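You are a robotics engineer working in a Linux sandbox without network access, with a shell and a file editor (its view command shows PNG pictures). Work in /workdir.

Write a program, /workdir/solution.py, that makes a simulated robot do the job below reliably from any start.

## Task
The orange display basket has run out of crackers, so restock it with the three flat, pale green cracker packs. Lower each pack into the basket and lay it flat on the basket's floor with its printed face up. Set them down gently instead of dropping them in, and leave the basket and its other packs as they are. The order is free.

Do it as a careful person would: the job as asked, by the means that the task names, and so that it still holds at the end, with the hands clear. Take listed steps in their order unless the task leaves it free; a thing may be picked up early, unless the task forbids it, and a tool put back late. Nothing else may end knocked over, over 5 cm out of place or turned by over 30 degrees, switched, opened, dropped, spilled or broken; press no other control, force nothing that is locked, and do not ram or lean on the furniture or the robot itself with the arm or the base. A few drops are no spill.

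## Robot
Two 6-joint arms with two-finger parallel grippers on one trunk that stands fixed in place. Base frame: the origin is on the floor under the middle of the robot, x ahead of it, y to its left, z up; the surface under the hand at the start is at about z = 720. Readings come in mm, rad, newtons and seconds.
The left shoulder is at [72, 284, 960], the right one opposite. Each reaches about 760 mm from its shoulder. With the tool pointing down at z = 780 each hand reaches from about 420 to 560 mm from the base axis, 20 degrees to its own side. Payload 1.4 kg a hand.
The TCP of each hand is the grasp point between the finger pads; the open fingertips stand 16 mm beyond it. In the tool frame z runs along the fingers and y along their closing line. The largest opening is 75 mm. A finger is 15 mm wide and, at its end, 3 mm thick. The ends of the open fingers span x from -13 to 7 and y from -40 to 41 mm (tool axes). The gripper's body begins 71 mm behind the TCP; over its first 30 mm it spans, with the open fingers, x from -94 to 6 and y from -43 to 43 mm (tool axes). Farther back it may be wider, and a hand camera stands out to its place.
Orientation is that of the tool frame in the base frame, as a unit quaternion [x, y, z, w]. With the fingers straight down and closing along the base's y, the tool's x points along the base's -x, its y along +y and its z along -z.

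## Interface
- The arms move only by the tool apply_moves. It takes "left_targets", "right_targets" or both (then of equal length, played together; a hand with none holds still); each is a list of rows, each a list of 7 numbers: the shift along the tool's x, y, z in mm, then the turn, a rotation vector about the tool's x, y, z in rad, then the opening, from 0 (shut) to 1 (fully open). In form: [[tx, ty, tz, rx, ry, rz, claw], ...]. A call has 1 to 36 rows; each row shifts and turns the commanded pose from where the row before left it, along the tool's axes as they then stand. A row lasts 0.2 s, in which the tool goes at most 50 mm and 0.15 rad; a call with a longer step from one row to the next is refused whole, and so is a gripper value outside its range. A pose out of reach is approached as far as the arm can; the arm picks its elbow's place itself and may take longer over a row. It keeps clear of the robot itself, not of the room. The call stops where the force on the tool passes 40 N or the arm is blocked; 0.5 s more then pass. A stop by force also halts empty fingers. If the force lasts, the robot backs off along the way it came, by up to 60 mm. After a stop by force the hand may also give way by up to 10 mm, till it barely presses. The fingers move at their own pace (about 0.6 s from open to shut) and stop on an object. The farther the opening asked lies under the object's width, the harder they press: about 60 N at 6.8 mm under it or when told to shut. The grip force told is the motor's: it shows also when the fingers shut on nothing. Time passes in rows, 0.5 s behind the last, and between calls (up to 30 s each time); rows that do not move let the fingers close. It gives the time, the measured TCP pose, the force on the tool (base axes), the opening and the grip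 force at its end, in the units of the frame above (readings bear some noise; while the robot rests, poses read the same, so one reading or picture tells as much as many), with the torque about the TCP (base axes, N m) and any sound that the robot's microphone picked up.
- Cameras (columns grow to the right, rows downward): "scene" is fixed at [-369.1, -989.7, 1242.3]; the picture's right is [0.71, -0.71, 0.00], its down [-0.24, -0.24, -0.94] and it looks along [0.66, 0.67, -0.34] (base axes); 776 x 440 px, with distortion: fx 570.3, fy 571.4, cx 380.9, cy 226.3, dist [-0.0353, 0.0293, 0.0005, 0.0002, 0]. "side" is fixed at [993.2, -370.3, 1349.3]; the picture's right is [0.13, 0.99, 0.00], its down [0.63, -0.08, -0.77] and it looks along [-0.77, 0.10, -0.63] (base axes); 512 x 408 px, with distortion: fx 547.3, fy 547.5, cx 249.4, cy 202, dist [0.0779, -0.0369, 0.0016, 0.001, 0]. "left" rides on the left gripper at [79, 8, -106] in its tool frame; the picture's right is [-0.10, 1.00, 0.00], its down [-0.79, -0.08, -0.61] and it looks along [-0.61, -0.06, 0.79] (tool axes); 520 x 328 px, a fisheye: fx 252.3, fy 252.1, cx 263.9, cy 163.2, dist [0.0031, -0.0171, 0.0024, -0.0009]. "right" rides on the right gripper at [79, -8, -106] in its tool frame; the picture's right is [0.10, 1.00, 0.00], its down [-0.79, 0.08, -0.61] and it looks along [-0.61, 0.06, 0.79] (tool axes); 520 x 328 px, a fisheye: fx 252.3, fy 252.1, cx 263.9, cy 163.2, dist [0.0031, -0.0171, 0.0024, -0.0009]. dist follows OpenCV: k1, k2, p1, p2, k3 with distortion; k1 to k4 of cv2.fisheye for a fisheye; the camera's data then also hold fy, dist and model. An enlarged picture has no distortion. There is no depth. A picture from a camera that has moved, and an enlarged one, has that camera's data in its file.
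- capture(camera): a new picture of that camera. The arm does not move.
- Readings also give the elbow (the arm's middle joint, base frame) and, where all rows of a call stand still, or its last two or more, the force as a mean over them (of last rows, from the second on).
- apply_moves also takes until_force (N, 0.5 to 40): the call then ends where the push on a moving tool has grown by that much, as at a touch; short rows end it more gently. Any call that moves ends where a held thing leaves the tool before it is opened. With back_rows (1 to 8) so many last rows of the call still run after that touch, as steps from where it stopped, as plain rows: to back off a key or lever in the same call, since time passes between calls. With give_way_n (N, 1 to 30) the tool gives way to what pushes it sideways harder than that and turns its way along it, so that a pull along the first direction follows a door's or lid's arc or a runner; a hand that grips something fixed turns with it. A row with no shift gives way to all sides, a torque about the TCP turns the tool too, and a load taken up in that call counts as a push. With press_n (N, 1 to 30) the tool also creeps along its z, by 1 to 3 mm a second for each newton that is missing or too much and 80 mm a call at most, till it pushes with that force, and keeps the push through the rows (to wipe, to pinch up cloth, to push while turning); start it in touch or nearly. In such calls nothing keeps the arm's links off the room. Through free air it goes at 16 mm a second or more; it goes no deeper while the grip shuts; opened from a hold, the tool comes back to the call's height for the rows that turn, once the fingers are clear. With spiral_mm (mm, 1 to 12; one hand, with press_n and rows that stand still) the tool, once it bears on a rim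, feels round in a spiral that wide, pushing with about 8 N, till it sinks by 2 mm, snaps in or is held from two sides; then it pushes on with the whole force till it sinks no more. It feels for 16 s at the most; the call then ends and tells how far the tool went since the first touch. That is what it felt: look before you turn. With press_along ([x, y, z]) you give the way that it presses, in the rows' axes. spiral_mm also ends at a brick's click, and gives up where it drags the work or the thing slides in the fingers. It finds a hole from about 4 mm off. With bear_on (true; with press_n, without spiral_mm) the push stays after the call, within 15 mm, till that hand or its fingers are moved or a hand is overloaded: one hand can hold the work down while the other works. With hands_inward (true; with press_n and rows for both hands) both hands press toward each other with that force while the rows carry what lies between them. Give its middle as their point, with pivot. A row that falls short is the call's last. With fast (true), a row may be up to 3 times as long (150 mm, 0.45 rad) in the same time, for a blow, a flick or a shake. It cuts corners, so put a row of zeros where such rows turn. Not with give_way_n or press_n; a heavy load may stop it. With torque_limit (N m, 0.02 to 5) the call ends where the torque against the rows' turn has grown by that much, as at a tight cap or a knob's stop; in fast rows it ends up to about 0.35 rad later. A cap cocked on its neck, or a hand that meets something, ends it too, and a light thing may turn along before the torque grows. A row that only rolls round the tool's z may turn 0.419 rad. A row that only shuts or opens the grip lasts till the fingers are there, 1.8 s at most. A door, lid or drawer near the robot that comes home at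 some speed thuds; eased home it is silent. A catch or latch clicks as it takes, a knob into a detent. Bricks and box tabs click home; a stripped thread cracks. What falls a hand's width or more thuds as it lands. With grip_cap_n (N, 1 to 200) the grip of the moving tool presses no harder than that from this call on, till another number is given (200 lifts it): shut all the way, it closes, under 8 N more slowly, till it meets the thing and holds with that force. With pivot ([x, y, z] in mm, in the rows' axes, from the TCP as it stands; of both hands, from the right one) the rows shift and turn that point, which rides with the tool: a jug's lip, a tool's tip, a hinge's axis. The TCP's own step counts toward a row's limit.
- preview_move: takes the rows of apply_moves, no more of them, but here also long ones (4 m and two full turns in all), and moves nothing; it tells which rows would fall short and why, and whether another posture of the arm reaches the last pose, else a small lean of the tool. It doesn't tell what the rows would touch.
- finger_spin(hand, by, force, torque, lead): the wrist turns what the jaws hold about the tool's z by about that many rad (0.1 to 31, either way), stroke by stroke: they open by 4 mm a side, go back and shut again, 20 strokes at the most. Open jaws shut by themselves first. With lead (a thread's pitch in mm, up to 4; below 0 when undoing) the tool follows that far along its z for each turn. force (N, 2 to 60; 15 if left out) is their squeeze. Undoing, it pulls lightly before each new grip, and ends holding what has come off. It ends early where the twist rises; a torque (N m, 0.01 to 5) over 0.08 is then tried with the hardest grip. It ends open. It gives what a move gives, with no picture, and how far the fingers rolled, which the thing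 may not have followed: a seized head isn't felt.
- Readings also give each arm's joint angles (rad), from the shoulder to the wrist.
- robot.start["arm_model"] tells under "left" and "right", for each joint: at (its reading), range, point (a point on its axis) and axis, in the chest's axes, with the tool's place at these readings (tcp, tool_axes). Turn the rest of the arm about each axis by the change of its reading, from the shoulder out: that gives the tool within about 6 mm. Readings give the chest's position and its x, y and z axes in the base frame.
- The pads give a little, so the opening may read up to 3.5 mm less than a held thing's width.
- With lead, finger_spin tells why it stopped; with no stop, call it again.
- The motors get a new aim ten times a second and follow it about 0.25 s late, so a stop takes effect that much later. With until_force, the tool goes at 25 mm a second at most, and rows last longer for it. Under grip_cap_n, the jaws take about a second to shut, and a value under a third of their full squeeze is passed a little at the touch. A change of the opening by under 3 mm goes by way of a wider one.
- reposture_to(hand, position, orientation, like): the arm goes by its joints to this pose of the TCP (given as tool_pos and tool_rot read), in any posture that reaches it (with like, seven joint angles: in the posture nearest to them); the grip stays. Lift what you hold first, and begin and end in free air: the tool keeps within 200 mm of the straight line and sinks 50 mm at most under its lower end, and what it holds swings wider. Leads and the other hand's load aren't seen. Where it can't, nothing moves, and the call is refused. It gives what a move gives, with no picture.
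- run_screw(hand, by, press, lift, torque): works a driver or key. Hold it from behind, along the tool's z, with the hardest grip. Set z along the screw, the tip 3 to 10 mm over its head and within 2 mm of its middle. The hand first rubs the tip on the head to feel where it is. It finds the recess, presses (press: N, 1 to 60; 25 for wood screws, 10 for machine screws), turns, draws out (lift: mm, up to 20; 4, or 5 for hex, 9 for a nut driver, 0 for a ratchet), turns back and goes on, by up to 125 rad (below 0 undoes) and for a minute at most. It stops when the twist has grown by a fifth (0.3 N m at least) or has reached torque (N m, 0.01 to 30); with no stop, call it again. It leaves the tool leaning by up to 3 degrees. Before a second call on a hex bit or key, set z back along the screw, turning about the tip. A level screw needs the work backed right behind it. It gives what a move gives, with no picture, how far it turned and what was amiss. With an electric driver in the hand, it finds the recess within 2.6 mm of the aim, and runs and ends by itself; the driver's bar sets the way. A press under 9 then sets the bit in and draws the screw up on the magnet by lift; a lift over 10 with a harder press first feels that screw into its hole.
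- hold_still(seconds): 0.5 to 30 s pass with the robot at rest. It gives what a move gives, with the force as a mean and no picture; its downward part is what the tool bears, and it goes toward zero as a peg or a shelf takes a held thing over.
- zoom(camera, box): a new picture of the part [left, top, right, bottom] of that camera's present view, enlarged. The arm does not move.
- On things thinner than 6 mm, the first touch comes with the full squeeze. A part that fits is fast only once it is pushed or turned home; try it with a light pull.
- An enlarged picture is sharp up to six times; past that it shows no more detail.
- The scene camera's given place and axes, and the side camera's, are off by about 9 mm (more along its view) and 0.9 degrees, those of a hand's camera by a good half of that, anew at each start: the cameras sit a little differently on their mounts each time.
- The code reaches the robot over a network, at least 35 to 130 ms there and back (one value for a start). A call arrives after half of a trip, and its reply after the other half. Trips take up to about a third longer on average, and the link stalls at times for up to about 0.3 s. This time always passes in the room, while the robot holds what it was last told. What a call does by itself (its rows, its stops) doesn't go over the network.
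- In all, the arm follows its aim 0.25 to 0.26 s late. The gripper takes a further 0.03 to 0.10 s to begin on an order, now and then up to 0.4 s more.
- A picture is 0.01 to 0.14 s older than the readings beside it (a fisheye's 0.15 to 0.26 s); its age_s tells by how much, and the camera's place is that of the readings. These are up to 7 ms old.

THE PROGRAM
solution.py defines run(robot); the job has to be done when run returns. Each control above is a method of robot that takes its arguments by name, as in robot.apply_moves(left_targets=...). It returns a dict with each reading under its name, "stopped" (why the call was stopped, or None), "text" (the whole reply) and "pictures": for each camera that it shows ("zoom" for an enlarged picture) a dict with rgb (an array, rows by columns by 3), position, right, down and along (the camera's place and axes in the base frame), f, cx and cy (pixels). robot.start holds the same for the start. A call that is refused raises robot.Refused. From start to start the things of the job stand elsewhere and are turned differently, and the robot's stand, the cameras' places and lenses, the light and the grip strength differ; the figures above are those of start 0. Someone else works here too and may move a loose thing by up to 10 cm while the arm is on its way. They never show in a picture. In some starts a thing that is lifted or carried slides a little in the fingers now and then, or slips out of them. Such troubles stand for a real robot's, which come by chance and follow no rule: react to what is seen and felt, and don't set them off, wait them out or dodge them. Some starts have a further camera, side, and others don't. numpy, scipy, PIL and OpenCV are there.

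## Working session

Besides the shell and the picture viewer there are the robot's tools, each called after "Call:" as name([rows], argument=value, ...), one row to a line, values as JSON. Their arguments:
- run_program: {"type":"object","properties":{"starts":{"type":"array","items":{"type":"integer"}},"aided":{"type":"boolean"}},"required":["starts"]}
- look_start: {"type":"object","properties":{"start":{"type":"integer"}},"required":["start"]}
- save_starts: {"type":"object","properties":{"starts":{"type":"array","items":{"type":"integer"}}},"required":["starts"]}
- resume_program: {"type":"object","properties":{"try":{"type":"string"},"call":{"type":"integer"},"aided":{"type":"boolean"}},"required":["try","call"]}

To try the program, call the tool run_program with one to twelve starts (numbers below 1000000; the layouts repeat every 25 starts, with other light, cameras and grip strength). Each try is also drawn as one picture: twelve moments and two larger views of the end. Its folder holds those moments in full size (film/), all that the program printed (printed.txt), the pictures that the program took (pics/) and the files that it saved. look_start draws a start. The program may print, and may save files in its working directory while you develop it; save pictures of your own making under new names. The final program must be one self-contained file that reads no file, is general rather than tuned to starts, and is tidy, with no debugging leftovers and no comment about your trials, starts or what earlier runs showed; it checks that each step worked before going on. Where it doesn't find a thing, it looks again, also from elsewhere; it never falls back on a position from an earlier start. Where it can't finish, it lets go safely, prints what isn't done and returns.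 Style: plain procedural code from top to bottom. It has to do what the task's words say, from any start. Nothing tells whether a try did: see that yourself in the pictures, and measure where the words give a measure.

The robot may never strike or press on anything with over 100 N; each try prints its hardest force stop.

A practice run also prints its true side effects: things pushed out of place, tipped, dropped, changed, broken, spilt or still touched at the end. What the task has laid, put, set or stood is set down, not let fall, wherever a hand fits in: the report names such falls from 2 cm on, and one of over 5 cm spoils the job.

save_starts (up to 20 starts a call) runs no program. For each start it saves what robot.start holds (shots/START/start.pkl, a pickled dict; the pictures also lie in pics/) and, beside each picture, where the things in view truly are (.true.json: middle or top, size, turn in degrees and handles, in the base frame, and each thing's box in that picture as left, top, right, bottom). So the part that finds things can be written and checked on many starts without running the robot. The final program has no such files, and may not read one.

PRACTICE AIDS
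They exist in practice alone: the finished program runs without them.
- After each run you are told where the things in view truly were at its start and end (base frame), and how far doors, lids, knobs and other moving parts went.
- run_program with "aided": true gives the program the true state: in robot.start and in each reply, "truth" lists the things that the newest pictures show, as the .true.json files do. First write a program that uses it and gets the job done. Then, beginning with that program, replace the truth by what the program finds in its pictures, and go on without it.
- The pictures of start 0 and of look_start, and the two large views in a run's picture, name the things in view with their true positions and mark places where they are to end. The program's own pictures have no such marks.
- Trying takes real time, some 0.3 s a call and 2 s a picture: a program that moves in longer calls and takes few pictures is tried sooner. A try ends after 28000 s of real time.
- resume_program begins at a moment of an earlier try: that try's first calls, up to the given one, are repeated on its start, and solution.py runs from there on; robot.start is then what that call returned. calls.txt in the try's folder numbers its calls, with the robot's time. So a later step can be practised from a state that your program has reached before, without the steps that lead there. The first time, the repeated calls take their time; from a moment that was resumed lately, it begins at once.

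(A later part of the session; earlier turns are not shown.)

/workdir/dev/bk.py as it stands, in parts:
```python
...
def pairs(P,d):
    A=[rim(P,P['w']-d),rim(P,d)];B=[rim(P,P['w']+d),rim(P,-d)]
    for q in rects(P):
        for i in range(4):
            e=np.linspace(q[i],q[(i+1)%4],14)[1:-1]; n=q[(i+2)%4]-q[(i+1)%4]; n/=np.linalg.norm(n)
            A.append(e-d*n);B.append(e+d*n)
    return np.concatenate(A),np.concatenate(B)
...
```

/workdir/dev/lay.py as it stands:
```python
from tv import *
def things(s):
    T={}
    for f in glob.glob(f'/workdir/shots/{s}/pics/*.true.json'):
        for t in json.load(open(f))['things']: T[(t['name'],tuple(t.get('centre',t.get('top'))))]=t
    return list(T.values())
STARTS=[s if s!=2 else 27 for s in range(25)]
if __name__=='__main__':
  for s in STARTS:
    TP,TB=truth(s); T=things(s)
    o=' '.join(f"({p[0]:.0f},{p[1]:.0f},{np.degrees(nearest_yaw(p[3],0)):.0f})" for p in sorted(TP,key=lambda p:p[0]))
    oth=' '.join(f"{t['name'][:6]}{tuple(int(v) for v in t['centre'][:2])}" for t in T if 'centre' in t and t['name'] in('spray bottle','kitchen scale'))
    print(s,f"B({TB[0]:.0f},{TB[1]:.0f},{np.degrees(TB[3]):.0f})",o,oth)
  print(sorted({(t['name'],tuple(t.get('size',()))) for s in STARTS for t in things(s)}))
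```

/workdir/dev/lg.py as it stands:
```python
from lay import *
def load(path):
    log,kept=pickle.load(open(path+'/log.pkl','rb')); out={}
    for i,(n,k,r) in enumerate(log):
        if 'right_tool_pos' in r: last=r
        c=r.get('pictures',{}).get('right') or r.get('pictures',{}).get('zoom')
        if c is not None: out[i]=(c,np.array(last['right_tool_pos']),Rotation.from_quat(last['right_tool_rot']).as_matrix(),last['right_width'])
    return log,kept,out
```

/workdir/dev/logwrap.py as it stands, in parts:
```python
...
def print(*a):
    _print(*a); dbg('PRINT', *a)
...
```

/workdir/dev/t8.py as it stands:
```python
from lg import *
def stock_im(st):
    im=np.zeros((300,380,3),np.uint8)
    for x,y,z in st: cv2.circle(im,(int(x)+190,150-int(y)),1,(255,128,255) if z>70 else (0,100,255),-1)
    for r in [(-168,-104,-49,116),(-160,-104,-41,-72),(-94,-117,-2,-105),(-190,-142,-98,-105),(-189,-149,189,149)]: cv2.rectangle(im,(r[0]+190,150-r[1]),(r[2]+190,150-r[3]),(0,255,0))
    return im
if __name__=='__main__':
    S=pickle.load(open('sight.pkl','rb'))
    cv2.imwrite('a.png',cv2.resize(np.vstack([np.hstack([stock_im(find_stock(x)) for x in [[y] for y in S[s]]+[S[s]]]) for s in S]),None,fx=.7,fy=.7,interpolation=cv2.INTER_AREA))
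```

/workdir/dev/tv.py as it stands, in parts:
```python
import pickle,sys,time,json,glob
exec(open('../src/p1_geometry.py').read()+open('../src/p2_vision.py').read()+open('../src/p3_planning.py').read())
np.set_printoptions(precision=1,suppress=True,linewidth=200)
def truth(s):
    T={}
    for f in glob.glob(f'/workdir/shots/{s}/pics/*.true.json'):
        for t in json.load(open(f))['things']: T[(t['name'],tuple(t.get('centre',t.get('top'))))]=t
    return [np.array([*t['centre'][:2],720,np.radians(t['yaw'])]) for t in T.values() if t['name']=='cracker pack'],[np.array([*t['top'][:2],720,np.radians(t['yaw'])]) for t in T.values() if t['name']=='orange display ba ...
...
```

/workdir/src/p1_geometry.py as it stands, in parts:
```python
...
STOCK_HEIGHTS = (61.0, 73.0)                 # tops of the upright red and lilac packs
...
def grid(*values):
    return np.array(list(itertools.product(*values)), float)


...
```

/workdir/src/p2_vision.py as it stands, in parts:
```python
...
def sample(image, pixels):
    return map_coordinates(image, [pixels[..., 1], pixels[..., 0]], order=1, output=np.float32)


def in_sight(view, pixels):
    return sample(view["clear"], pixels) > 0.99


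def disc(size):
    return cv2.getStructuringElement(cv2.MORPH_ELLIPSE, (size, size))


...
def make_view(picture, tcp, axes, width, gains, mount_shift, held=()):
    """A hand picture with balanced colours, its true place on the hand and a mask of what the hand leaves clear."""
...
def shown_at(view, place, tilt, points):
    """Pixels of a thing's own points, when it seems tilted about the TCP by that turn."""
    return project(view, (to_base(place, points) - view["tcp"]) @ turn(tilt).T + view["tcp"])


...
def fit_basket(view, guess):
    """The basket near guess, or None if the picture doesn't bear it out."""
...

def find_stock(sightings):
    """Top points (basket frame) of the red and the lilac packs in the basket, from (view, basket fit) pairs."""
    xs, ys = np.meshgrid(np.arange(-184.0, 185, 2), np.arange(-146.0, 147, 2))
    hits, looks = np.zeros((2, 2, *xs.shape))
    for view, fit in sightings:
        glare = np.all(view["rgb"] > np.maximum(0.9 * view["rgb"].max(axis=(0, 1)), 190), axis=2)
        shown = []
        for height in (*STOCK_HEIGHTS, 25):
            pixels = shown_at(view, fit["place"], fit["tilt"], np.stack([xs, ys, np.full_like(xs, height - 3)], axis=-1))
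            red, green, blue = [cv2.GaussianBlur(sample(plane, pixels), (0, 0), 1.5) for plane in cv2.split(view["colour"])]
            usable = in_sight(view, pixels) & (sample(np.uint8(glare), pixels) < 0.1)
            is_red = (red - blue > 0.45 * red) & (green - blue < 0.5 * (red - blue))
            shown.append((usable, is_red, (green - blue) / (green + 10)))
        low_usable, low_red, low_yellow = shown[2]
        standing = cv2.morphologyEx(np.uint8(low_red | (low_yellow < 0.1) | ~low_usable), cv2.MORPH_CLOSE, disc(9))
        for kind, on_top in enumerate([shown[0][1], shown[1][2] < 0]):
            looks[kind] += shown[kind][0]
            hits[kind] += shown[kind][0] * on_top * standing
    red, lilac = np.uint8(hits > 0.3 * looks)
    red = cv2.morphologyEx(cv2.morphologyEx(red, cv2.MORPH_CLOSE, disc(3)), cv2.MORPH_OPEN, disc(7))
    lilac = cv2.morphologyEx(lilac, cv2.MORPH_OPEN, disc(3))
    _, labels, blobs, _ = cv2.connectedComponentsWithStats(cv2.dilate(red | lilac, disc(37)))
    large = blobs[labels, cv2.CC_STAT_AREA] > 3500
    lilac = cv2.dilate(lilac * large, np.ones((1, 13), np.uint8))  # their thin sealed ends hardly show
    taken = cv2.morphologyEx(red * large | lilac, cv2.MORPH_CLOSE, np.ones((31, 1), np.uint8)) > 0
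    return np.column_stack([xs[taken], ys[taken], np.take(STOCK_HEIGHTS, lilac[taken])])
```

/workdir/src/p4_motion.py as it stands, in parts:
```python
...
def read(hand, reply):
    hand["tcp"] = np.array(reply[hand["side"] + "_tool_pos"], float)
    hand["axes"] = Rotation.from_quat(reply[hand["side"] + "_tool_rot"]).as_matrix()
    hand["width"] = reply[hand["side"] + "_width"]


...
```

```bash
cd /workdir && grep -v '    td\|    up' runs/008_start21/dbg.txt | cut -c1-200 | head -80
```

```text
[8 8s] cal [100. 105.9 118.2] [-4.3 0.4 6. ]
[14 21s] slot [62. -85. 6. 0.] [594. -191.3 726. 0.1 0.3 0. 11.3]
[16 25s] packs [453.7 -505.5 720. 1.7 605.3 -391. 720. 0.6 618.5 -496.6 720. 0.1]
[21 33s]   home 110.0 [454.1 -512.3 719.1] [-79.6] [-0.4 -0.7] 1.0 [6.9 -1.2 -110.5]
[24 36s]   home 56.48 [454.6 -514.9 718.5] [-79.9] [-0.7 -0.6] 1.0 [1.6 -2.1 -59. ]
[26 37s]   home 29.0 [455. -516.2 718.2] [-80.] [-1. -0.3] 0.99 [1.6 -0.4 -29.1]
[37 45s]   down True [0.9 1.3 -1.8] [-1. -0.4 0.5]
[38 47s]   grip 66.6
[43 51s]   hold 66.5 [1.4 1.6 -6.4] [0.4] [1.3 0.8] 0.72
[46 58s]   hold 66.5 [2.5 -0.5 -8.2] [-0.8] [-0.1 1.3] 0.76
[47 58s]   basket [523.4 -114.8 718.8] [5.] [1.7 -0.1] [25.9 20.2 76.3] [-1.5 -2.8 -1.2]
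[50 60s]   basket [524.7 -116.7 716.9] [4.7] [2. -0.7] [25.1 16.6 72.9] [0.8 -2.2 -1.9]
[53 63s]   basket [524.4 -126.3 705.5] [5.4] [5.1 1.1] [22. 13.7 62.6] [1.6 -11. -13.3]
[62 71s]   floor True [2.6 1. 5.5]
[71 83s] laid [59.5 -102.8 -3.5 -0. ]
[72 84s] slot [22.5 77.9 6. 0. ] [541. -32.3 726. 0.1 0.2 -20. 19.8]
[74 88s] packs [605.7 -389.8 720. 0.6 618.5 -495.8 720. 0.2]
[74 88s] slide plan [605.7 -389.8 720. 0.6] -0.163028425136575 0.3 0 [-45. -15. 0.]
[79 95s]   home 100.0 [606.3 -384.2 716.4] [35.1] [1.6 0.8] 0.85 [1.6 5.8 -107.5]
[82 98s]   home 42.43 [606.9 -383.1 718.1] [35.1] [1.9 0.7] 0.98 [-1.5 1.1 -43.9]
[84 99s]   home 18.0 [607.2 -382.9 718. ] [35.2] [2.1 0.8] 0.94 [0.9 0.4 -17.9]
[92 108s]     slide [594.4 -386.8 746.9] [18.8 1.3 14.1] [9.4 -0.5 1.5]
[93 110s]     slide [573.3 -395.8 746.8] [20.2 -0.2 14. ] [7.1 0.0 2.3]
[97 115s] slot [22.5 77.9 6. 0. ] [541. -32.3 726. 0.1 0.2 -20. 19.8]
[100 120s] packs [563.8 -400.6 720. 0.6 619.7 -497.7 720. 0.1]
[105 127s]   home 110.0 [563.5 -391.7 719.2] [33.9] [0.7 0.6] 1.0 [3.7 5.8 -105.3]
[108 129s]   home 56.48 [563.6 -393. 718.2] [33.8] [1.4 0.9] 1.0 [0.5 0.4 -59.1]
[110 131s]   home 29.0 [564.2 -393.4 717.8] [33.9] [2. 1.3] 1.0 [-0.7 -2.8 -28.1]
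[121 139s]   down True [-1.4 -0.7 -3.5] [-0. -0.9 0.2]
[122 141s]   grip 67.1
[124 143s] PRINT The arm didn't get to its aim: stopped in row 1 right hand: the held thing left the tool; the commanded pose is now the measured one
[126 148s] slot [22.5 77.9 6. 0. ] [541. -32.3 726. 0.1 0.2 -20. 19.8]
[129 153s] packs [565.5 -398.7 720. 0.5 620.2 -498.1 720. 0.1]
[134 160s]   home 110.0 [566.2 -391. 719.6] [31.6] [0.7 0.6] 1.0 [3.4 5.5 -110.8]
[137 162s]   home 56.48 [566.6 -391.7 717.8] [31.7] [1.9 1. ] 0.99 [-0.6 -1.8 -57.8]
[139 164s]   home 29.0 [566.7 -394.9 717.8] [31.5] [1.9 1.2] 0.98 [-2.1 -4.9 -28.1]
[150 172s]   down True [0.9 0.7 -3.5] [-0.8 -0. -0.4]
[151 173s]   grip 67.0
[156 178s]   hold 66.7 [2. -0.8 -2.6] [0.4] [1.5 5.3] 0.74
[159 184s]   hold 66.7 [4. -0.6 -3.1] [-0.1] [0.8 6.1] 0.74
[160 184s]   basket [538.2 -118.9 720.8] [5.2] [2.9 1.6] [39.6 27.6 75. ] [12.6 -7.1 0.8]
[163 187s]   basket [540.6 -118.9 719.7] [4.9] [3. 2.] [32.1 22.2 70.8] [2.9 0. -1.1]
[166 190s]   basket [530.4 -118.2 718.8] [7.6] [3.1 0.2] [24.1 14.4 58.4] [-10.9 0.2 -2. ]
[179 201s]   floor True [2. 1.1 0.7]
[186 211s] laid [40.7 78.6 -3.6 -0. 60.1 -104.2 -3.4 0. ]
[187 212s] slot [56.4 -14.2 6. 0. ] [582.4 -121.2 726. 0.1 0.2 -20. 35.9]
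[189 216s] packs [620.1 -497.1 720. 0.2]
[189 216s] slide plan [620.1 -497.1 720. 0.2] -0.338420639823738 0.45 0 [-75. 15. 0.]
[194 224s]   home 80.0 [629.2 -496.8 717.5] [9.5] [1. 0.7] 0.89 [8.8 2.9 -82.6]
[196 225s]   home 37.95 [628.5 -496.8 717.2] [9.5] [0.8 0.6] 1.0 [4. 0.9 -38.7]
[198 226s]   home 18.0 [628.5 -496.9 717.5] [9.3] [0.6 0.5] 0.94 [2.1 1.1 -19.3]
[208 238s]     slide [610. -493.2 746.9] [21.4 -7.6 18.1] [11.3 -3.6 0.4]
[209 239s]     slide [585.4 -486.6 746.5] [21.8 -6. 17.7] [8.2 -2.3 2.4]
[210 240s]     slide [561.7 -482.2 746.2] [23.1 -6.6 17.4] [6.2 -1.0 1.5]
[214 246s] slot [56.4 -14.2 6. 0. ] [582.4 -121.2 726. 0.1 0.2 -20. 35.9]
[217 252s] packs [546.2 -478.4 720. 0.2]
[222 258s]   home 110.0 [553.8 -473.9 719.6] [10.4] [-0.1 1.7] 1.0 [8.6 2.3 -110.2]
[225 261s]   home 56.48 [552.9 -475.3 718.2] [10.5] [0.6 1.9] 1.0 [-4.2 -0.4 -64.2]
[227 262s]   home 29.0 [551.2 -477.2 718. ] [10.3] [0.9 1.3] 1.0 [-3. -1.9 -29.1]
[238 270s]   down True [-0.4 -1. -2.8] [0.2 -0.1 -0.2]
[239 272s]   grip 67.0
[245 278s]   hold 67.0 [0.1 -0.2 -2.9] [-0.3] [-0.2 -0.4] 0.72
[248 284s]   hold 67.0 [3.8 -0. -4.2] [-0.] [0.6 5.3] 0.72
[249 284s]   basket [532.1 -111. 720.4] [5.4] [0.7 1.1] [41. 32. 74.4] [7.1 1.1 0.4]
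[252 286s]   basket [553.3 -129. 714.2] [5.] [5.8 2. ] [36. 27.9 67.3] [21.1 -18.1 -6.1]
[255 289s]   basket [533.1 -116.4 714.3] [5.7] [2.7 0.6] [28.7 20.1 52.6] [1.1 -5.2 -6. ]
[267 300s]   floor True [1.7 0.4 -0.8]
[274 309s] laid [72.8 -13.9 -8.3 -0. 41.6 80.1 -3. -0. 61.3 -101.9 -2.4 0. ]
```

View /workdir/runs/008_start21/film.png

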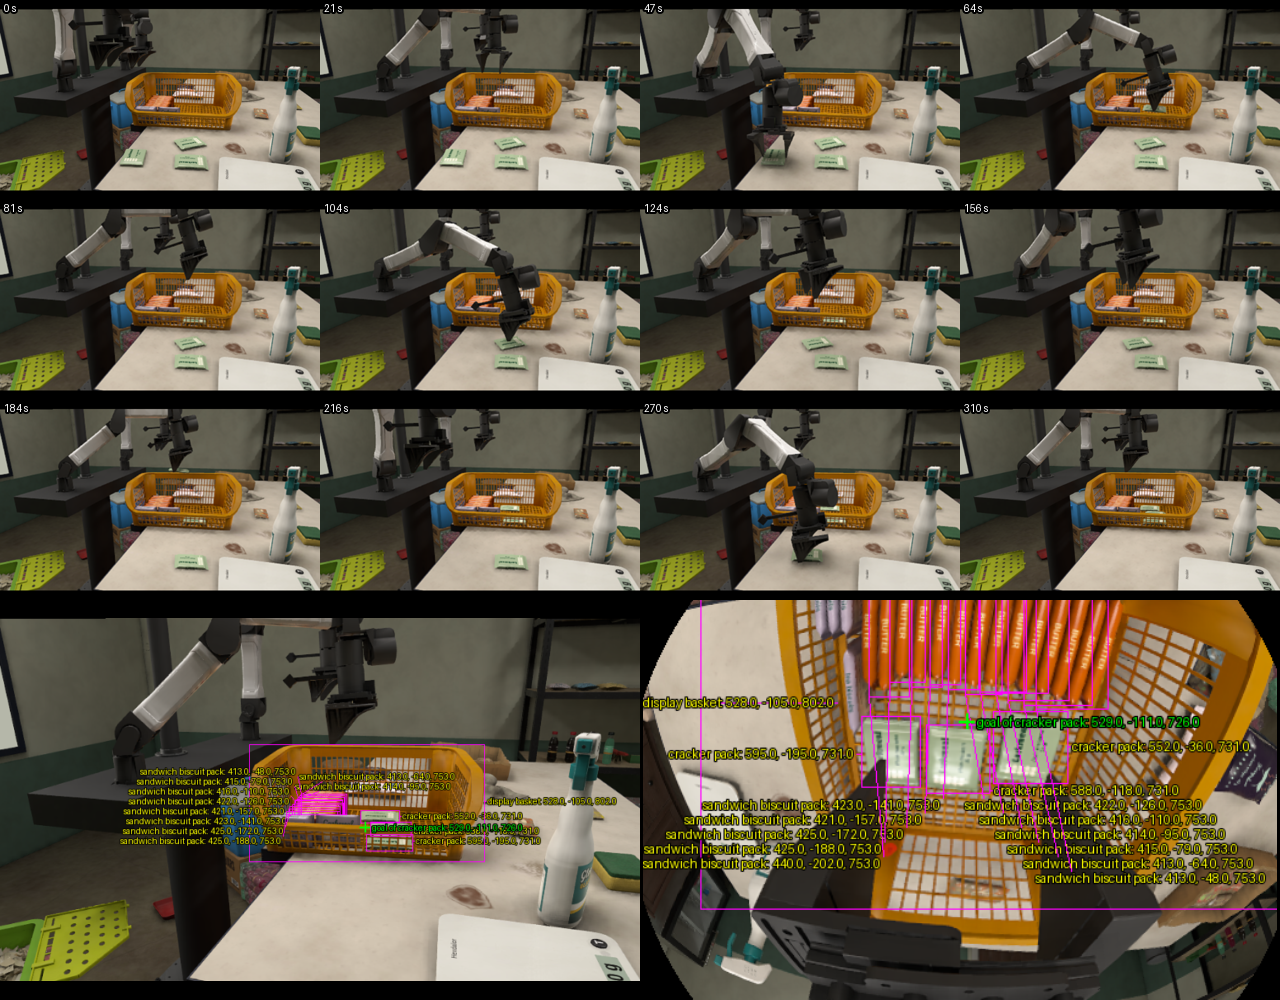

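View /workdir/start0/pics/000_side.png

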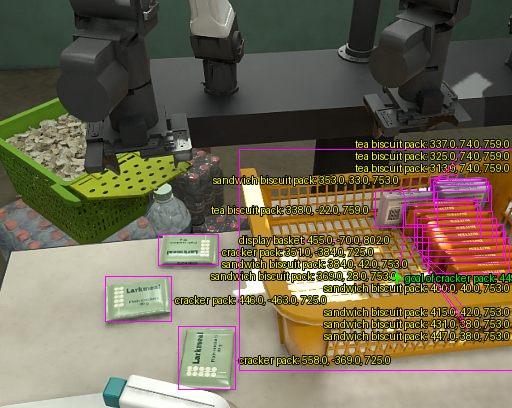

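```bash
cd /workdir/dev && cat > t10.py <<'E'
from lg import *
from t8 import stock_im
S=pickle.load(open('sight.pkl','rb'))
for s in (0,11,14,21):
    log,kept,P=load(f'../runs/008_start{s}'); TP,TB=truth(s)
    gains,sh=[x for t,i,x in kept if t=='cal'][0]; i0=[i for t,i,x in kept if t=='cal'][0]; i1=[i for t,i,x in kept if t=='stock'][0]
    S[100+s]=[]
    for i in P:
        if i0<i<=i1:
            v=make_view(*P[i],gains,sh); f=fit_basket(v,TB)
            print(s,i,f and ((f['place']-TB)[:3],np.degrees(f['place'][3:]-TB[3]),np.degrees(f['tilt'][:2]),round(f['overlap'],2)))
            if f: S[100+s].append((v,f))
pickle.dump(S,open('sight2.pkl','wb'))
cv2.imwrite('a.png',np.vstack([np.hstack([np.uint8(v['colour'].clip(0,255))[:,:,::-1] for v,f in S[100]]),np.hstack([v['rgb'][:,:,::-1] for v,f in S[100]]),cv2.resize(np.hstack([stock_im(find_stock(x)) for x in [[y] for y in S[100]]+[S[100]]]),(1560,308))]))
E
python3 t10.py
```

```text
0 11 (array([ 2.9, -5.6,  1.1]), array([-2.5]), array([-1.3, -0.1]), np.float32(0.72))
0 13 (array([ 1.1, -1.8,  2. ]), array([-2.]), array([-0.5,  0.2]), np.float32(0.81))
0 15 (array([ 2.8, -4. ,  0.4]), array([-2.7]), array([-1.2, -1.1]), np.float32(0.68))
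11 16 (array([-0.2,  4.4,  3. ]), array([-0.5]), array([ 3. , -2.3]), np.float32(0.67))
11 18 (array([8.7, 6.6, 8.8]), array([-0.4]), array([ 3.2, -0. ]), np.float32(0.77))
11 20 (array([1.4, 7.9, 2. ]), array([-0.8]), array([ 2.8, -3.1]), np.float32(0.67))
14 10 (array([-2.6,  2.2, -4.3]), array([3.5]), array([ 2.3, -0.8]), np.float32(0.68))
14 12 (array([-1.6,  5.9,  1. ]), array([2.8]), array([ 0.8, -0.2]), np.float32(0.72))
14 14 (array([-6.4,  6.1, -1.1]), array([4.]), array([ 0.3, -1.2]), np.float32(0.7))
21 10 (array([-3.9, -1.1, -1.7]), array([-1.2]), array([0.2, 1.1]), np.float32(0.73))
21 12 (array([ -1.7, -10.8,  -0.8]), array([-1.]), array([2. , 1.2]), np.float32(0.76))
21 14 (array([-2.1, -8.1, -0.7]), array([-0.4]), array([1.5, 1.2]), np.float32(0.79))
```

View /workdir/dev/a.png

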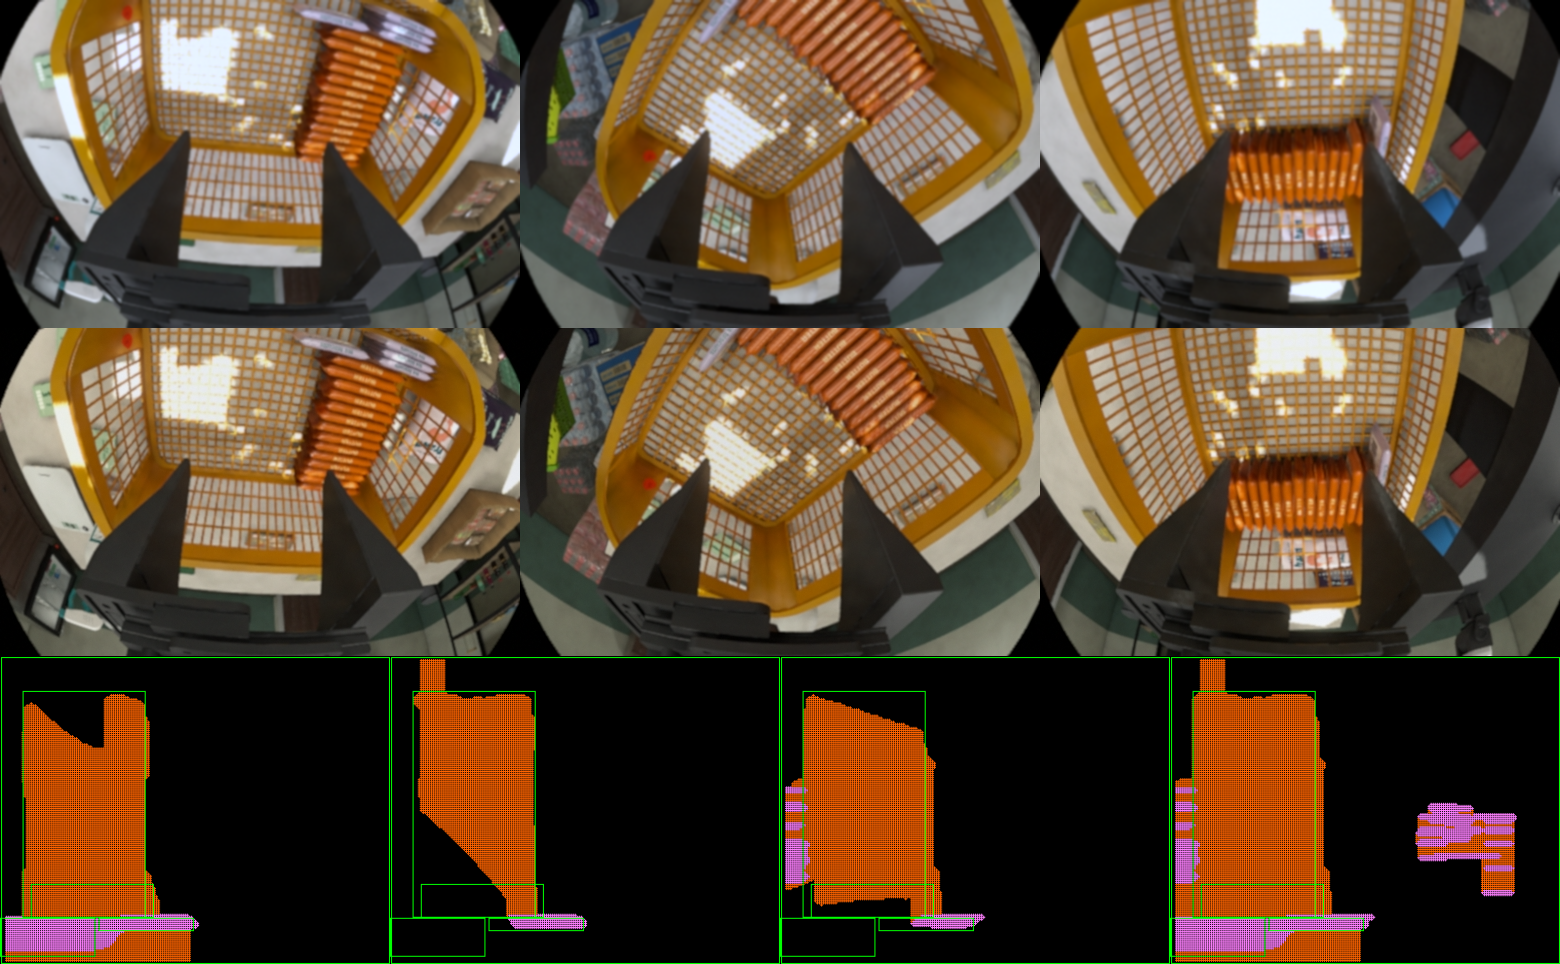

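```bash
cd /workdir/dev && cat > t11.py <<'E'
from lg import *
S=pickle.load(open('sight2.pkl','rb'))
v,f=S[100][0]
print(v['rgb'][55:60,190:200].reshape(-1,3)[:20].T); print(v['colour'][55:57,190:200].reshape(-1,3).T); print(v['rgb'].max(axis=(0,1)))
for s in S:
    o=''
    for v,f in S[s]:
        px=shown_at(v,f['place'],f['tilt'],grid(range(-80,-15,4),[-112,-109,-106],[55,65]))
        ok=in_sight(v,px)
        if ok.sum()>10:
            c=np.array([sample(p,px[ok]) for p in cv2.split(v['colour'])]).T
            c=c[np.argsort(c[:,1]/c[:,2])[:len(c)//2]]
            o+=f" | {np.median(c,0)} top {v['rgb'].max(axis=(0,1))}"
    print(s,o)
E
python3 t11.py
```

```text
[[227 229 232 233 233 232 232 232 231 232 231 231 232 232 231 232 232 233 232 232]
 [223 227 232 234 235 235 235 235 234 234 229 230 233 233 234 235 235 236 235 234]
 [199 210 220 224 224 223 221 218 213 214 211 217 223 223 223 223 222 221 218 217]]
[[229.4 230.4 231.8 232.4 232.3 232.2 232.3 232.2 231.8 231.6 231.  231.2 231.9 232.3 232.2 232.2 232.2 232.2 232.  232. ]
 [234.9 237.5 240.9 242.8 243.6 244.1 244.4 244.3 243.7 243.1 238.7 239.6 241.5 242.8 243.6 244.1 244.3 244.4 243.9 243.6]
 [237.5 247.1 255.8 260.  260.9 260.1 257.9 254.1 250.4 250.1 246.9 252.9 258.5 260.8 260.9 260.2 258.8 256.5 254.1 253.9]]
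[241 240 242]
21  | [132.9 114.1 129.5] top [255 247 237] | [164.8 160.6 188.9] top [255 255 255] | [184.8 174.4 201.5] top [255 255 255] | [165.4 157.3 184.6] top [255 251 242]
13  | [254.4 255.  255. ] top [255 255 255] | [232.4 216.4 231.1] top [255 255 255] | [153.9 122.7 135.4] top [255 255 255] | [237.1 236.7 253.4] top [255 255 255]
11  | [158.6 157.7 186.3] top [253 252 250] | [166.3 163.  192.5] top [255 254 253] | [165.2 162.5 191.5] top [247 246 245] | [184.6 181.5 213.7] top [255 255 255]
14  | [127.9 101.5 100.6] top [255 255 255] | [142.1 119.7 132.8] top [255 255 255]
3  | [138.7 110.8 118.6] top [255 255 255] | [113.8  86.9  81.8] top [255 250 246] | [186.3 185.2 218.3] top [255 255 255] | [130.6 103.2 101.9] top [255 255 255]
19  | [184.2 166.6 176.2] top [255 255 255] | [166.1 158.3 185.7] top [255 255 255] | [187.3 177.6 209.4] top [255 255 255] | [173.8 166.8 191.1] top [255 255 255]
100  | [165.1 166.4 192.6] top [241 240 242] | [159.6 156.7 182.4] top [230 227 228] | [164.4 157.1 184.3] top [245 244 248]
111  | [179.4 175.5 206.5] top [255 255 255] | [177.  176.2 202.7] top [255 255 255] | [171.7 165.6 196.6] top [255 253 252]
114  | [190.  184.3 212.9] top [255 255 255] | [130.6 101.4  93.6] top [255 255 255]
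121  | [136.6 120.7 136.8] top [255 247 234] | [111.6  87.1  83.6] top [255 243 218] | [157.1 158.  182.4] top [255 255 253]
```

```bash
cd /workdir && python3 - <<'E'
p='src/p2_vision.py'; s=open(p).read()
s=s.replace('''        glare = np.all(view["rgb"] > np.maximum(0.9 * view["rgb"].max(axis=(0, 1)), 190), axis=2)
''','''        light = view["rgb"][..., 1]
        glare = cv2.dilate(np.uint8(light > max(0.88 * light.max(), 190)), disc(5))
''').replace('sample(np.uint8(glare), pixels)','sample(glare, pixels)')
s=s.replace('''cv2.dilate(red | lilac, disc(37)))
    large = blobs[labels, cv2.CC_STAT_AREA] > 3500''','''cv2.dilate(red | lilac, disc(21)))
    large = blobs[labels, cv2.CC_STAT_AREA] > 3500''')
open(p,'w').write(s)
E
cd dev; cat > t12.py <<'E'
from t8 import *
S=pickle.load(open('sight2.pkl','rb'))
ims=[cv2.putText(stock_im(find_stock(S[s])),str(s),(300,40),0,1,(255,255,255),2) for s in S]
ims+=[ims[0]*0]*(-len(ims)%5)
cv2.imwrite('a.png',cv2.resize(np.vstack([np.hstack(ims[i:i+5]) for i in range(0,len(ims),5)]),None,fx=.7,fy=.7,interpolation=cv2.INTER_AREA))
E
python3 t12.py
```

```text
(no output)
```

View /workdir/dev/a.png

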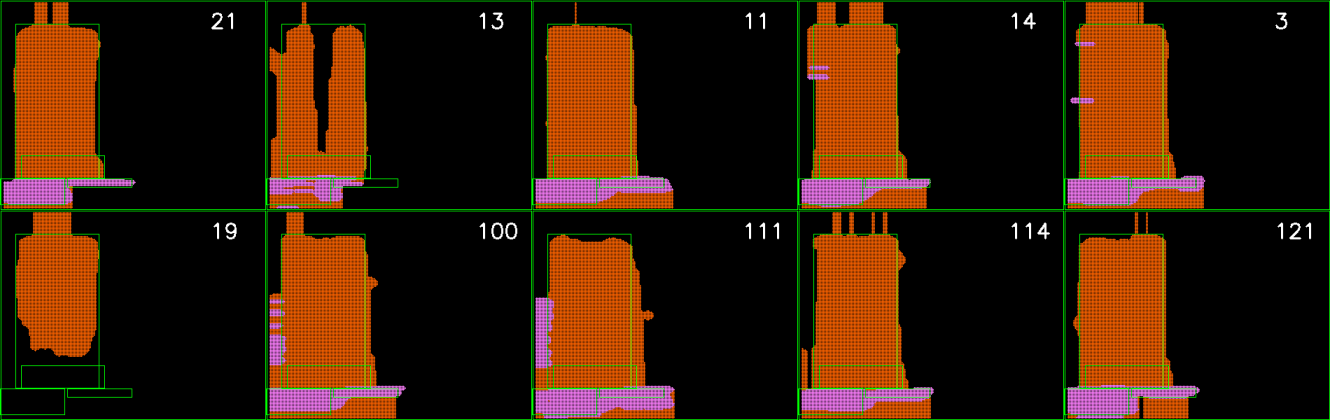

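```bash
cd /workdir/dev; python3 - <<'E'
from t8 import *
S=pickle.load(open('sight2.pkl','rb'))
cv2.imwrite('a.png',cv2.resize(np.vstack([np.hstack([v['rgb'][:,:,::-1] for v,f in S[s][:4]]) for s in (13,19)]),None,fx=.75,fy=.75,interpolation=cv2.INTER_AREA))
E
```

```text
(no output)
```

View /workdir/dev/a.png

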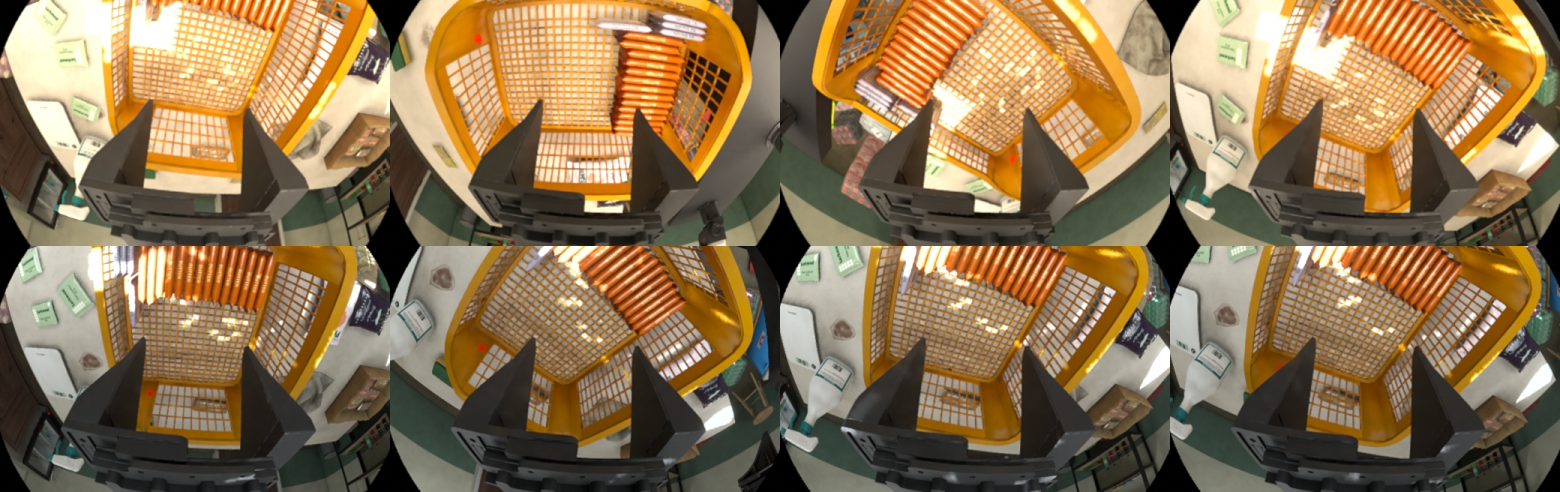

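```bash
cd /workdir && python3 - <<'E'
p='src/p2_vision.py'; s=open(p).read()
i=s.index('def find_stock')
s=s[:i]+'''def stock_signs(view, fit, points):
    """For points of the basket's frame: whether each is in sight, and whether it shows red, lilac, cool or glare."""
    pixels = shown_at(view, fit["place"], fit["tilt"], points)
    light = view["rgb"][..., 1]
    glare = sample(cv2.dilate(np.uint8(light > max(0.88 * light.max(), 190)), disc(5)), pixels) > 0.1
    red, green, blue = [cv2.GaussianBlur(sample(plane, pixels), (0, 0), 1.5) for plane in cv2.split(view["colour"])]
    is_red = (red - blue > 0.45 * red) & (green - blue < 0.5 * (red - blue))
    signs = np.array([np.ones_like(glare), is_red, (blue > green) & ~glare, blue > 0.9 * green - 1, glare])
    return signs & in_sight(view, pixels)


def large_blobs(mask):
    _, labels, blobs, _ = cv2.connectedComponentsWithStats(cv2.dilate(mask, disc(17)))
    return mask * (blobs[labels, cv2.CC_STAT_AREA] > 2500)


def find_stock(sightings, glare_reach):
    """Top points (basket frame) of the red and the lilac packs in the basket, from (view, basket fit) pairs.

    Sunlight bleaches them, so glare that adjoins them counts as more of them, for up to glare_reach.
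    """
    xs, ys = np.meshgrid(np.arange(-184.0, 185, 2), np.arange(-146.0, 147, 2))
    red_tops, lilac_tops, feet = [
        np.stack([stock_signs(view, fit, np.stack([xs, ys, np.full_like(xs, height - 3)], axis=-1))
                  for view, fit in sightings], axis=1) for height in (*STOCK_HEIGHTS, 25)]
    standing = ~feet[0] | feet[1:].any(axis=0)

    def shown(signs, seen, share, size):
        mask = cv2.morphologyEx(np.uint8(np.sum(signs & standing, axis=0) > share * seen.sum(axis=0)), cv2.MORPH_CLOSE, disc(3))
        return cv2.morphologyEx(mask, cv2.MORPH_OPEN, disc(size))

    red, lilac = shown(red_tops[1], red_tops[0], 0.3, 7), shown(lilac_tops[2], lilac_tops[0], 0.3, 3)
    beside = distance_transform_edt(large_blobs(red) == 0, 2) < glare_reach
    lilac |= shown(lilac_tops[2] | lilac_tops[4], lilac_tops[0], 0.6, 3) & beside
    taken = large_blobs(red | cv2.dilate(lilac, np.ones((1, 13), np.uint8)))  # their thin sealed ends hardly show
    taken = cv2.morphologyEx(taken, cv2.MORPH_CLOSE, np.ones((31, 1), np.uint8)) > 0
    return np.column_stack([xs[taken], ys[taken], np.where(red[taken], *STOCK_HEIGHTS)])
'''
open(p,'w').write(s)
E
cd dev; sed -i 's/find_stock(S\[s\])/find_stock(S[s],80)/' t12.py; python3 t12.py
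```

```text
(no output)
```

View /workdir/dev/a.png

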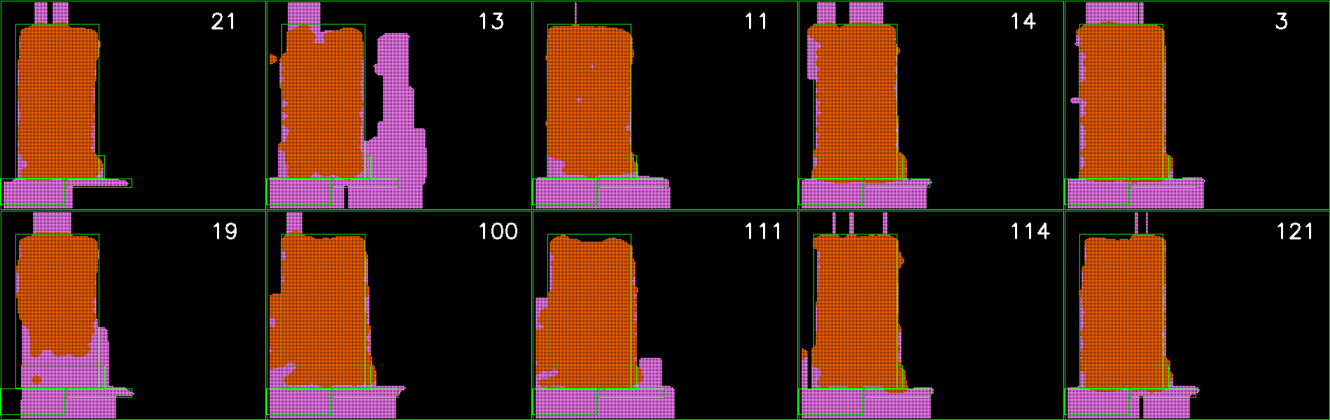

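```bash
cd /workdir && python3 - <<'E'
p='src/p2_vision.py'; s=open(p).read()
s=s.replace('''    light = view["rgb"][..., 1]
    glare = sample(cv2.dilate(np.uint8(light > max(0.88 * light.max(), 190)), disc(5)), pixels) > 0.1
    red, green, blue = [cv2.GaussianBlur(sample(plane, pixels), (0, 0), 1.5) for plane in cv2.split(view["colour"])]
''','''    planes = [*cv2.split(view["colour"]), view["rgb"][..., 1]]
    red, green, blue, light = [cv2.GaussianBlur(sample(plane, pixels), (0, 0), 1.5) for plane in planes]
    glare = light > max(0.88 * planes[-1].max(), 190)
''')
s=s.replace('''    taken = large_blobs(red | cv2.dilate(lilac, np.ones((1, 13), np.uint8)))  # their thin sealed ends hardly show
    taken = cv2.morphologyEx(taken, cv2.MORPH_CLOSE, np.ones((31, 1), np.uint8)) > 0
    return np.column_stack([xs[taken], ys[taken], np.where(red[taken], *STOCK_HEIGHTS)])''','''    lilac = cv2.dilate(lilac, np.ones((1, 11), np.uint8))  # their thin sealed ends hardly show
    taken = cv2.morphologyEx(large_blobs(red | lilac), cv2.MORPH_CLOSE, np.ones((31, 1), np.uint8)) > 0
    return np.column_stack([xs[taken], ys[taken], np.take(STOCK_HEIGHTS, lilac[taken])])''')
open(p,'w').write(s)
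E
cd dev; python3 t12.py
```

```text
(no output)
```

View /workdir/dev/a.png

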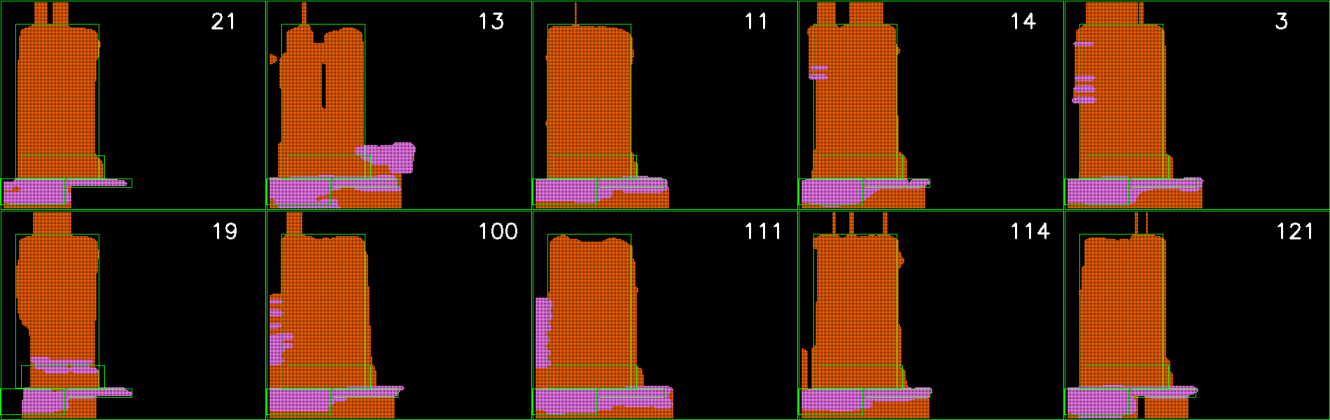

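```bash
cd /workdir/dev; grep -v '    up' ../runs/008_start11/dbg.txt | cut -c1-170 | awk '!/    td/ || NR>22 && NR<50' | head -50; python3 lay.py | cut -c1-150 | head -25
```

```text
[14 16s] cal [100. 105. 117.3] [-4.5 2.1 4.6]
[20 30s] slot [30.9 -36.5 6. 1.6] [512.1 -96.2 726. 6.3 0.1 0. 13.7]
[22 35s] packs [450.3 -390.1 720. 0.3 571.7 -398.4 720. 1.6 670.1 -388.1 720. 1.1]
[27 43s]   home 110.0 [568. -388.2 723.5] [89.6] [0.2 -3.1] 1.0 [6.4 -13.8 -100.5]
[29 45s]   home 56.48 [566.2 -388.6 722.4] [89.7] [0.7 -3.5] 1.0 [1.2 5.5 -64.4]
[31 46s]   home 29.0 [563.9 -388.2 722.5] [89.5] [0.6 -4.2] 0.94 [-1.1 -3.5 -20.5]
[35 49s]   down False [-1. 2.9 -21.4] [0.4 -0.2 0.1]
[41 56s] slot [30.9 -36.5 6. 1.6] [512.1 -96.2 726. 6.3 0.1 0. 13.7]
[44 63s] packs [454. -389. 720. 0.3 575.5 -401.7 720. 1.6 672.9 -388.9 720. 1.1]
[49 71s]   home 110.0 [567.7 -387.9 723. ] [89.6] [0.1 -3.3] 0.99 [10.1 -15.1 -97.4]
[51 74s] slot [30.9 -36.5 6. 1.6] [512.1 -96.2 726. 6.3 0.1 0. 13.7]
[54 81s] packs [455.6 -388. 720. 0.3 573.2 -401.5 720. 1.6 671.6 -389.1 720. 1.1]
[59 89s]   home 110.0 [567. -388.2 723.4] [89.6] [0. -3.4] 0.99 [9.3 -16.4 -97.4]
[61 92s] slot [30.9 -36.5 6. 1.6] [512.1 -96.2 726. 6.3 0.1 0. 13.7]
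[64 99s] packs [452.7 -388.4 720. 0.3 573.8 -398.9 720. 1.6 671.7 -388.3 720. 1.2]
[68 106s]   home 110.0 [571.5 -388.8 726.1] [89.7] [0.2 -3.2] 1.0 [9.6 2.3 -97.2]
[70 108s] slot [30.9 -36.5 6. 1.6] [512.1 -96.2 726. 6.3 0.1 0. 13.7]
[73 115s] packs [454.7 -389. 720. 0.3 573.9 -400. 720. 1.6 673. -388.2 720. 1.1]
[78 123s]   home 110.0 [569.9 -388.2 722.8] [89.7] [0.1 -2.7] 1.0 [9.7 -11.1 -111.3]
[81 127s] slot [30.9 -36.5 6. 1.6] [512.1 -96.2 726. 6.3 0.1 0. 13.7]
[84 134s] packs [454.5 -389.4 720. 0.3 572.9 -399.9 720. 1.6 672.2 -388.1 720. 1.1]
[89 142s]   home 110.0 [555.3 -385.4 712.8] [89.5] [0. -1.4] 1.0 [9.9 -9.8 -109. ]
[92 146s] slot [30.9 -36.5 6. 1.6] [512.1 -96.2 726. 6.3 0.1 0. 13.7]
[95 153s] packs [454.5 -389.3 720. 0.3 572.5 -399.8 720. 1.6 671.8 -388.4 720. 1.1]
[100 161s]   home 110.0 [562.4 -387.3 718. ] [89.5] [0.1 -1.9] 1.0 [8.6 -13.4 -106. ]
[103 165s] slot [30.9 -36.5 6. 1.6] [512.1 -96.2 726. 6.3 0.1 0. 13.7]
[106 172s] packs [455.5 -389.4 720. 0.3 572.8 -399.8 720. 1.6 671.6 -388.5 720. 1.1]
[111 180s]   home 110.0 [569.9 -387.8 722.7] [89.6] [-0. -2.5] 1.0 [9.4 -9.9 -112.5]
[114 184s] slot [30.9 -36.5 6. 1.6] [512.1 -96.2 726. 6.3 0.1 0. 13.7]
[117 191s] packs [455.1 -391.5 720. 0.3 574.5 -400.3 720. 1.6 672.5 -388.7 720. 1.1]
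[122 199s]   home 110.0 [569.9 -388.7 722.9] [89.6] [0.1 -2.6] 1.0 [9.5 -7.5 -109.9]
[125 203s] slot [30.9 -36.5 6. 1.6] [512.1 -96.2 726. 6.3 0.1 0. 13.7]
[128 210s] packs [454. -389.3 720. 0.3 572.4 -400.9 720. 1.6 672.3 -389.2 720. 1.1]
0 B(449,-70,-90) (351,-384,83) (446,-463,-87) (558,-369,-11) 
1 B(507,-106,179) (415,-424,-6) (535,-396,-7) (589,-504,-82) 
27 B(450,-118,0) (401,-409,-52) (518,-392,85) (677,-366,80) 
3 B(407,-57,178) (347,-379,74) (461,-364,-17) (480,-506,-71) 
4 B(521,-103,171) (450,-456,-1) (560,-390,-90) (659,-407,-10) 
5 B(449,-70,-90) (362,-484,-2) (476,-375,89) (606,-375,84) 
6 B(470,-81,4) (410,-463,-44) (549,-415,79) (655,-381,6) 
7 B(528,-81,-174) (448,-363,0) (524,-514,-14) (676,-361,21) 
8 B(413,-99,-3) (342,-442,73) (471,-374,-83) (635,-367,75) 
9 B(499,-70,-90) (397,-431,-9) (544,-486,-1) (554,-377,-21) 
10 B(474,-99,-9) (411,-419,12) (510,-390,-90) (635,-387,65) 
11 B(549,-70,-90) (449,-371,21) (560,-390,-90) (659,-377,66) 
12 B(526,-98,177) (403,-505,-66) (540,-384,-73) (655,-395,-82) 
13 B(413,-84,-6) (353,-436,42) (460,-390,-90) (631,-396,64) 
14 B(535,-78,177) (440,-369,30) (455,-516,-69) (708,-364,-72) 
15 B(501,-92,-174) (511,-384,8) (561,-505,46) (662,-380,9) 
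16 B(489,-109,1) (406,-477,1) (483,-361,26) (634,-397,9) 
17 B(449,-70,-90) (349,-437,6) (469,-366,75) (523,-508,-47) 
18 B(449,-70,-90) (356,-446,13) (492,-396,-79) (654,-375,60) 
19 B(494,-100,1) (358,-519,-78) (453,-375,32) (496,-495,-83) 
20 B(472,-78,-4) (400,-439,9) (558,-508,-11) (603,-367,74) 
21 B(529,-111,6) (453,-512,-79) (602,-383,36) (622,-496,10) 
22 B(449,-70,-90) (360,-390,-90) (465,-405,-36) (587,-376,84) 
23 B(474,-111,2) (407,-477,68) (516,-487,70) (707,-399,-87) 
24 B(519,-73,179) (402,-483,0) (514,-494,-85) (680,-394,-52) 
```

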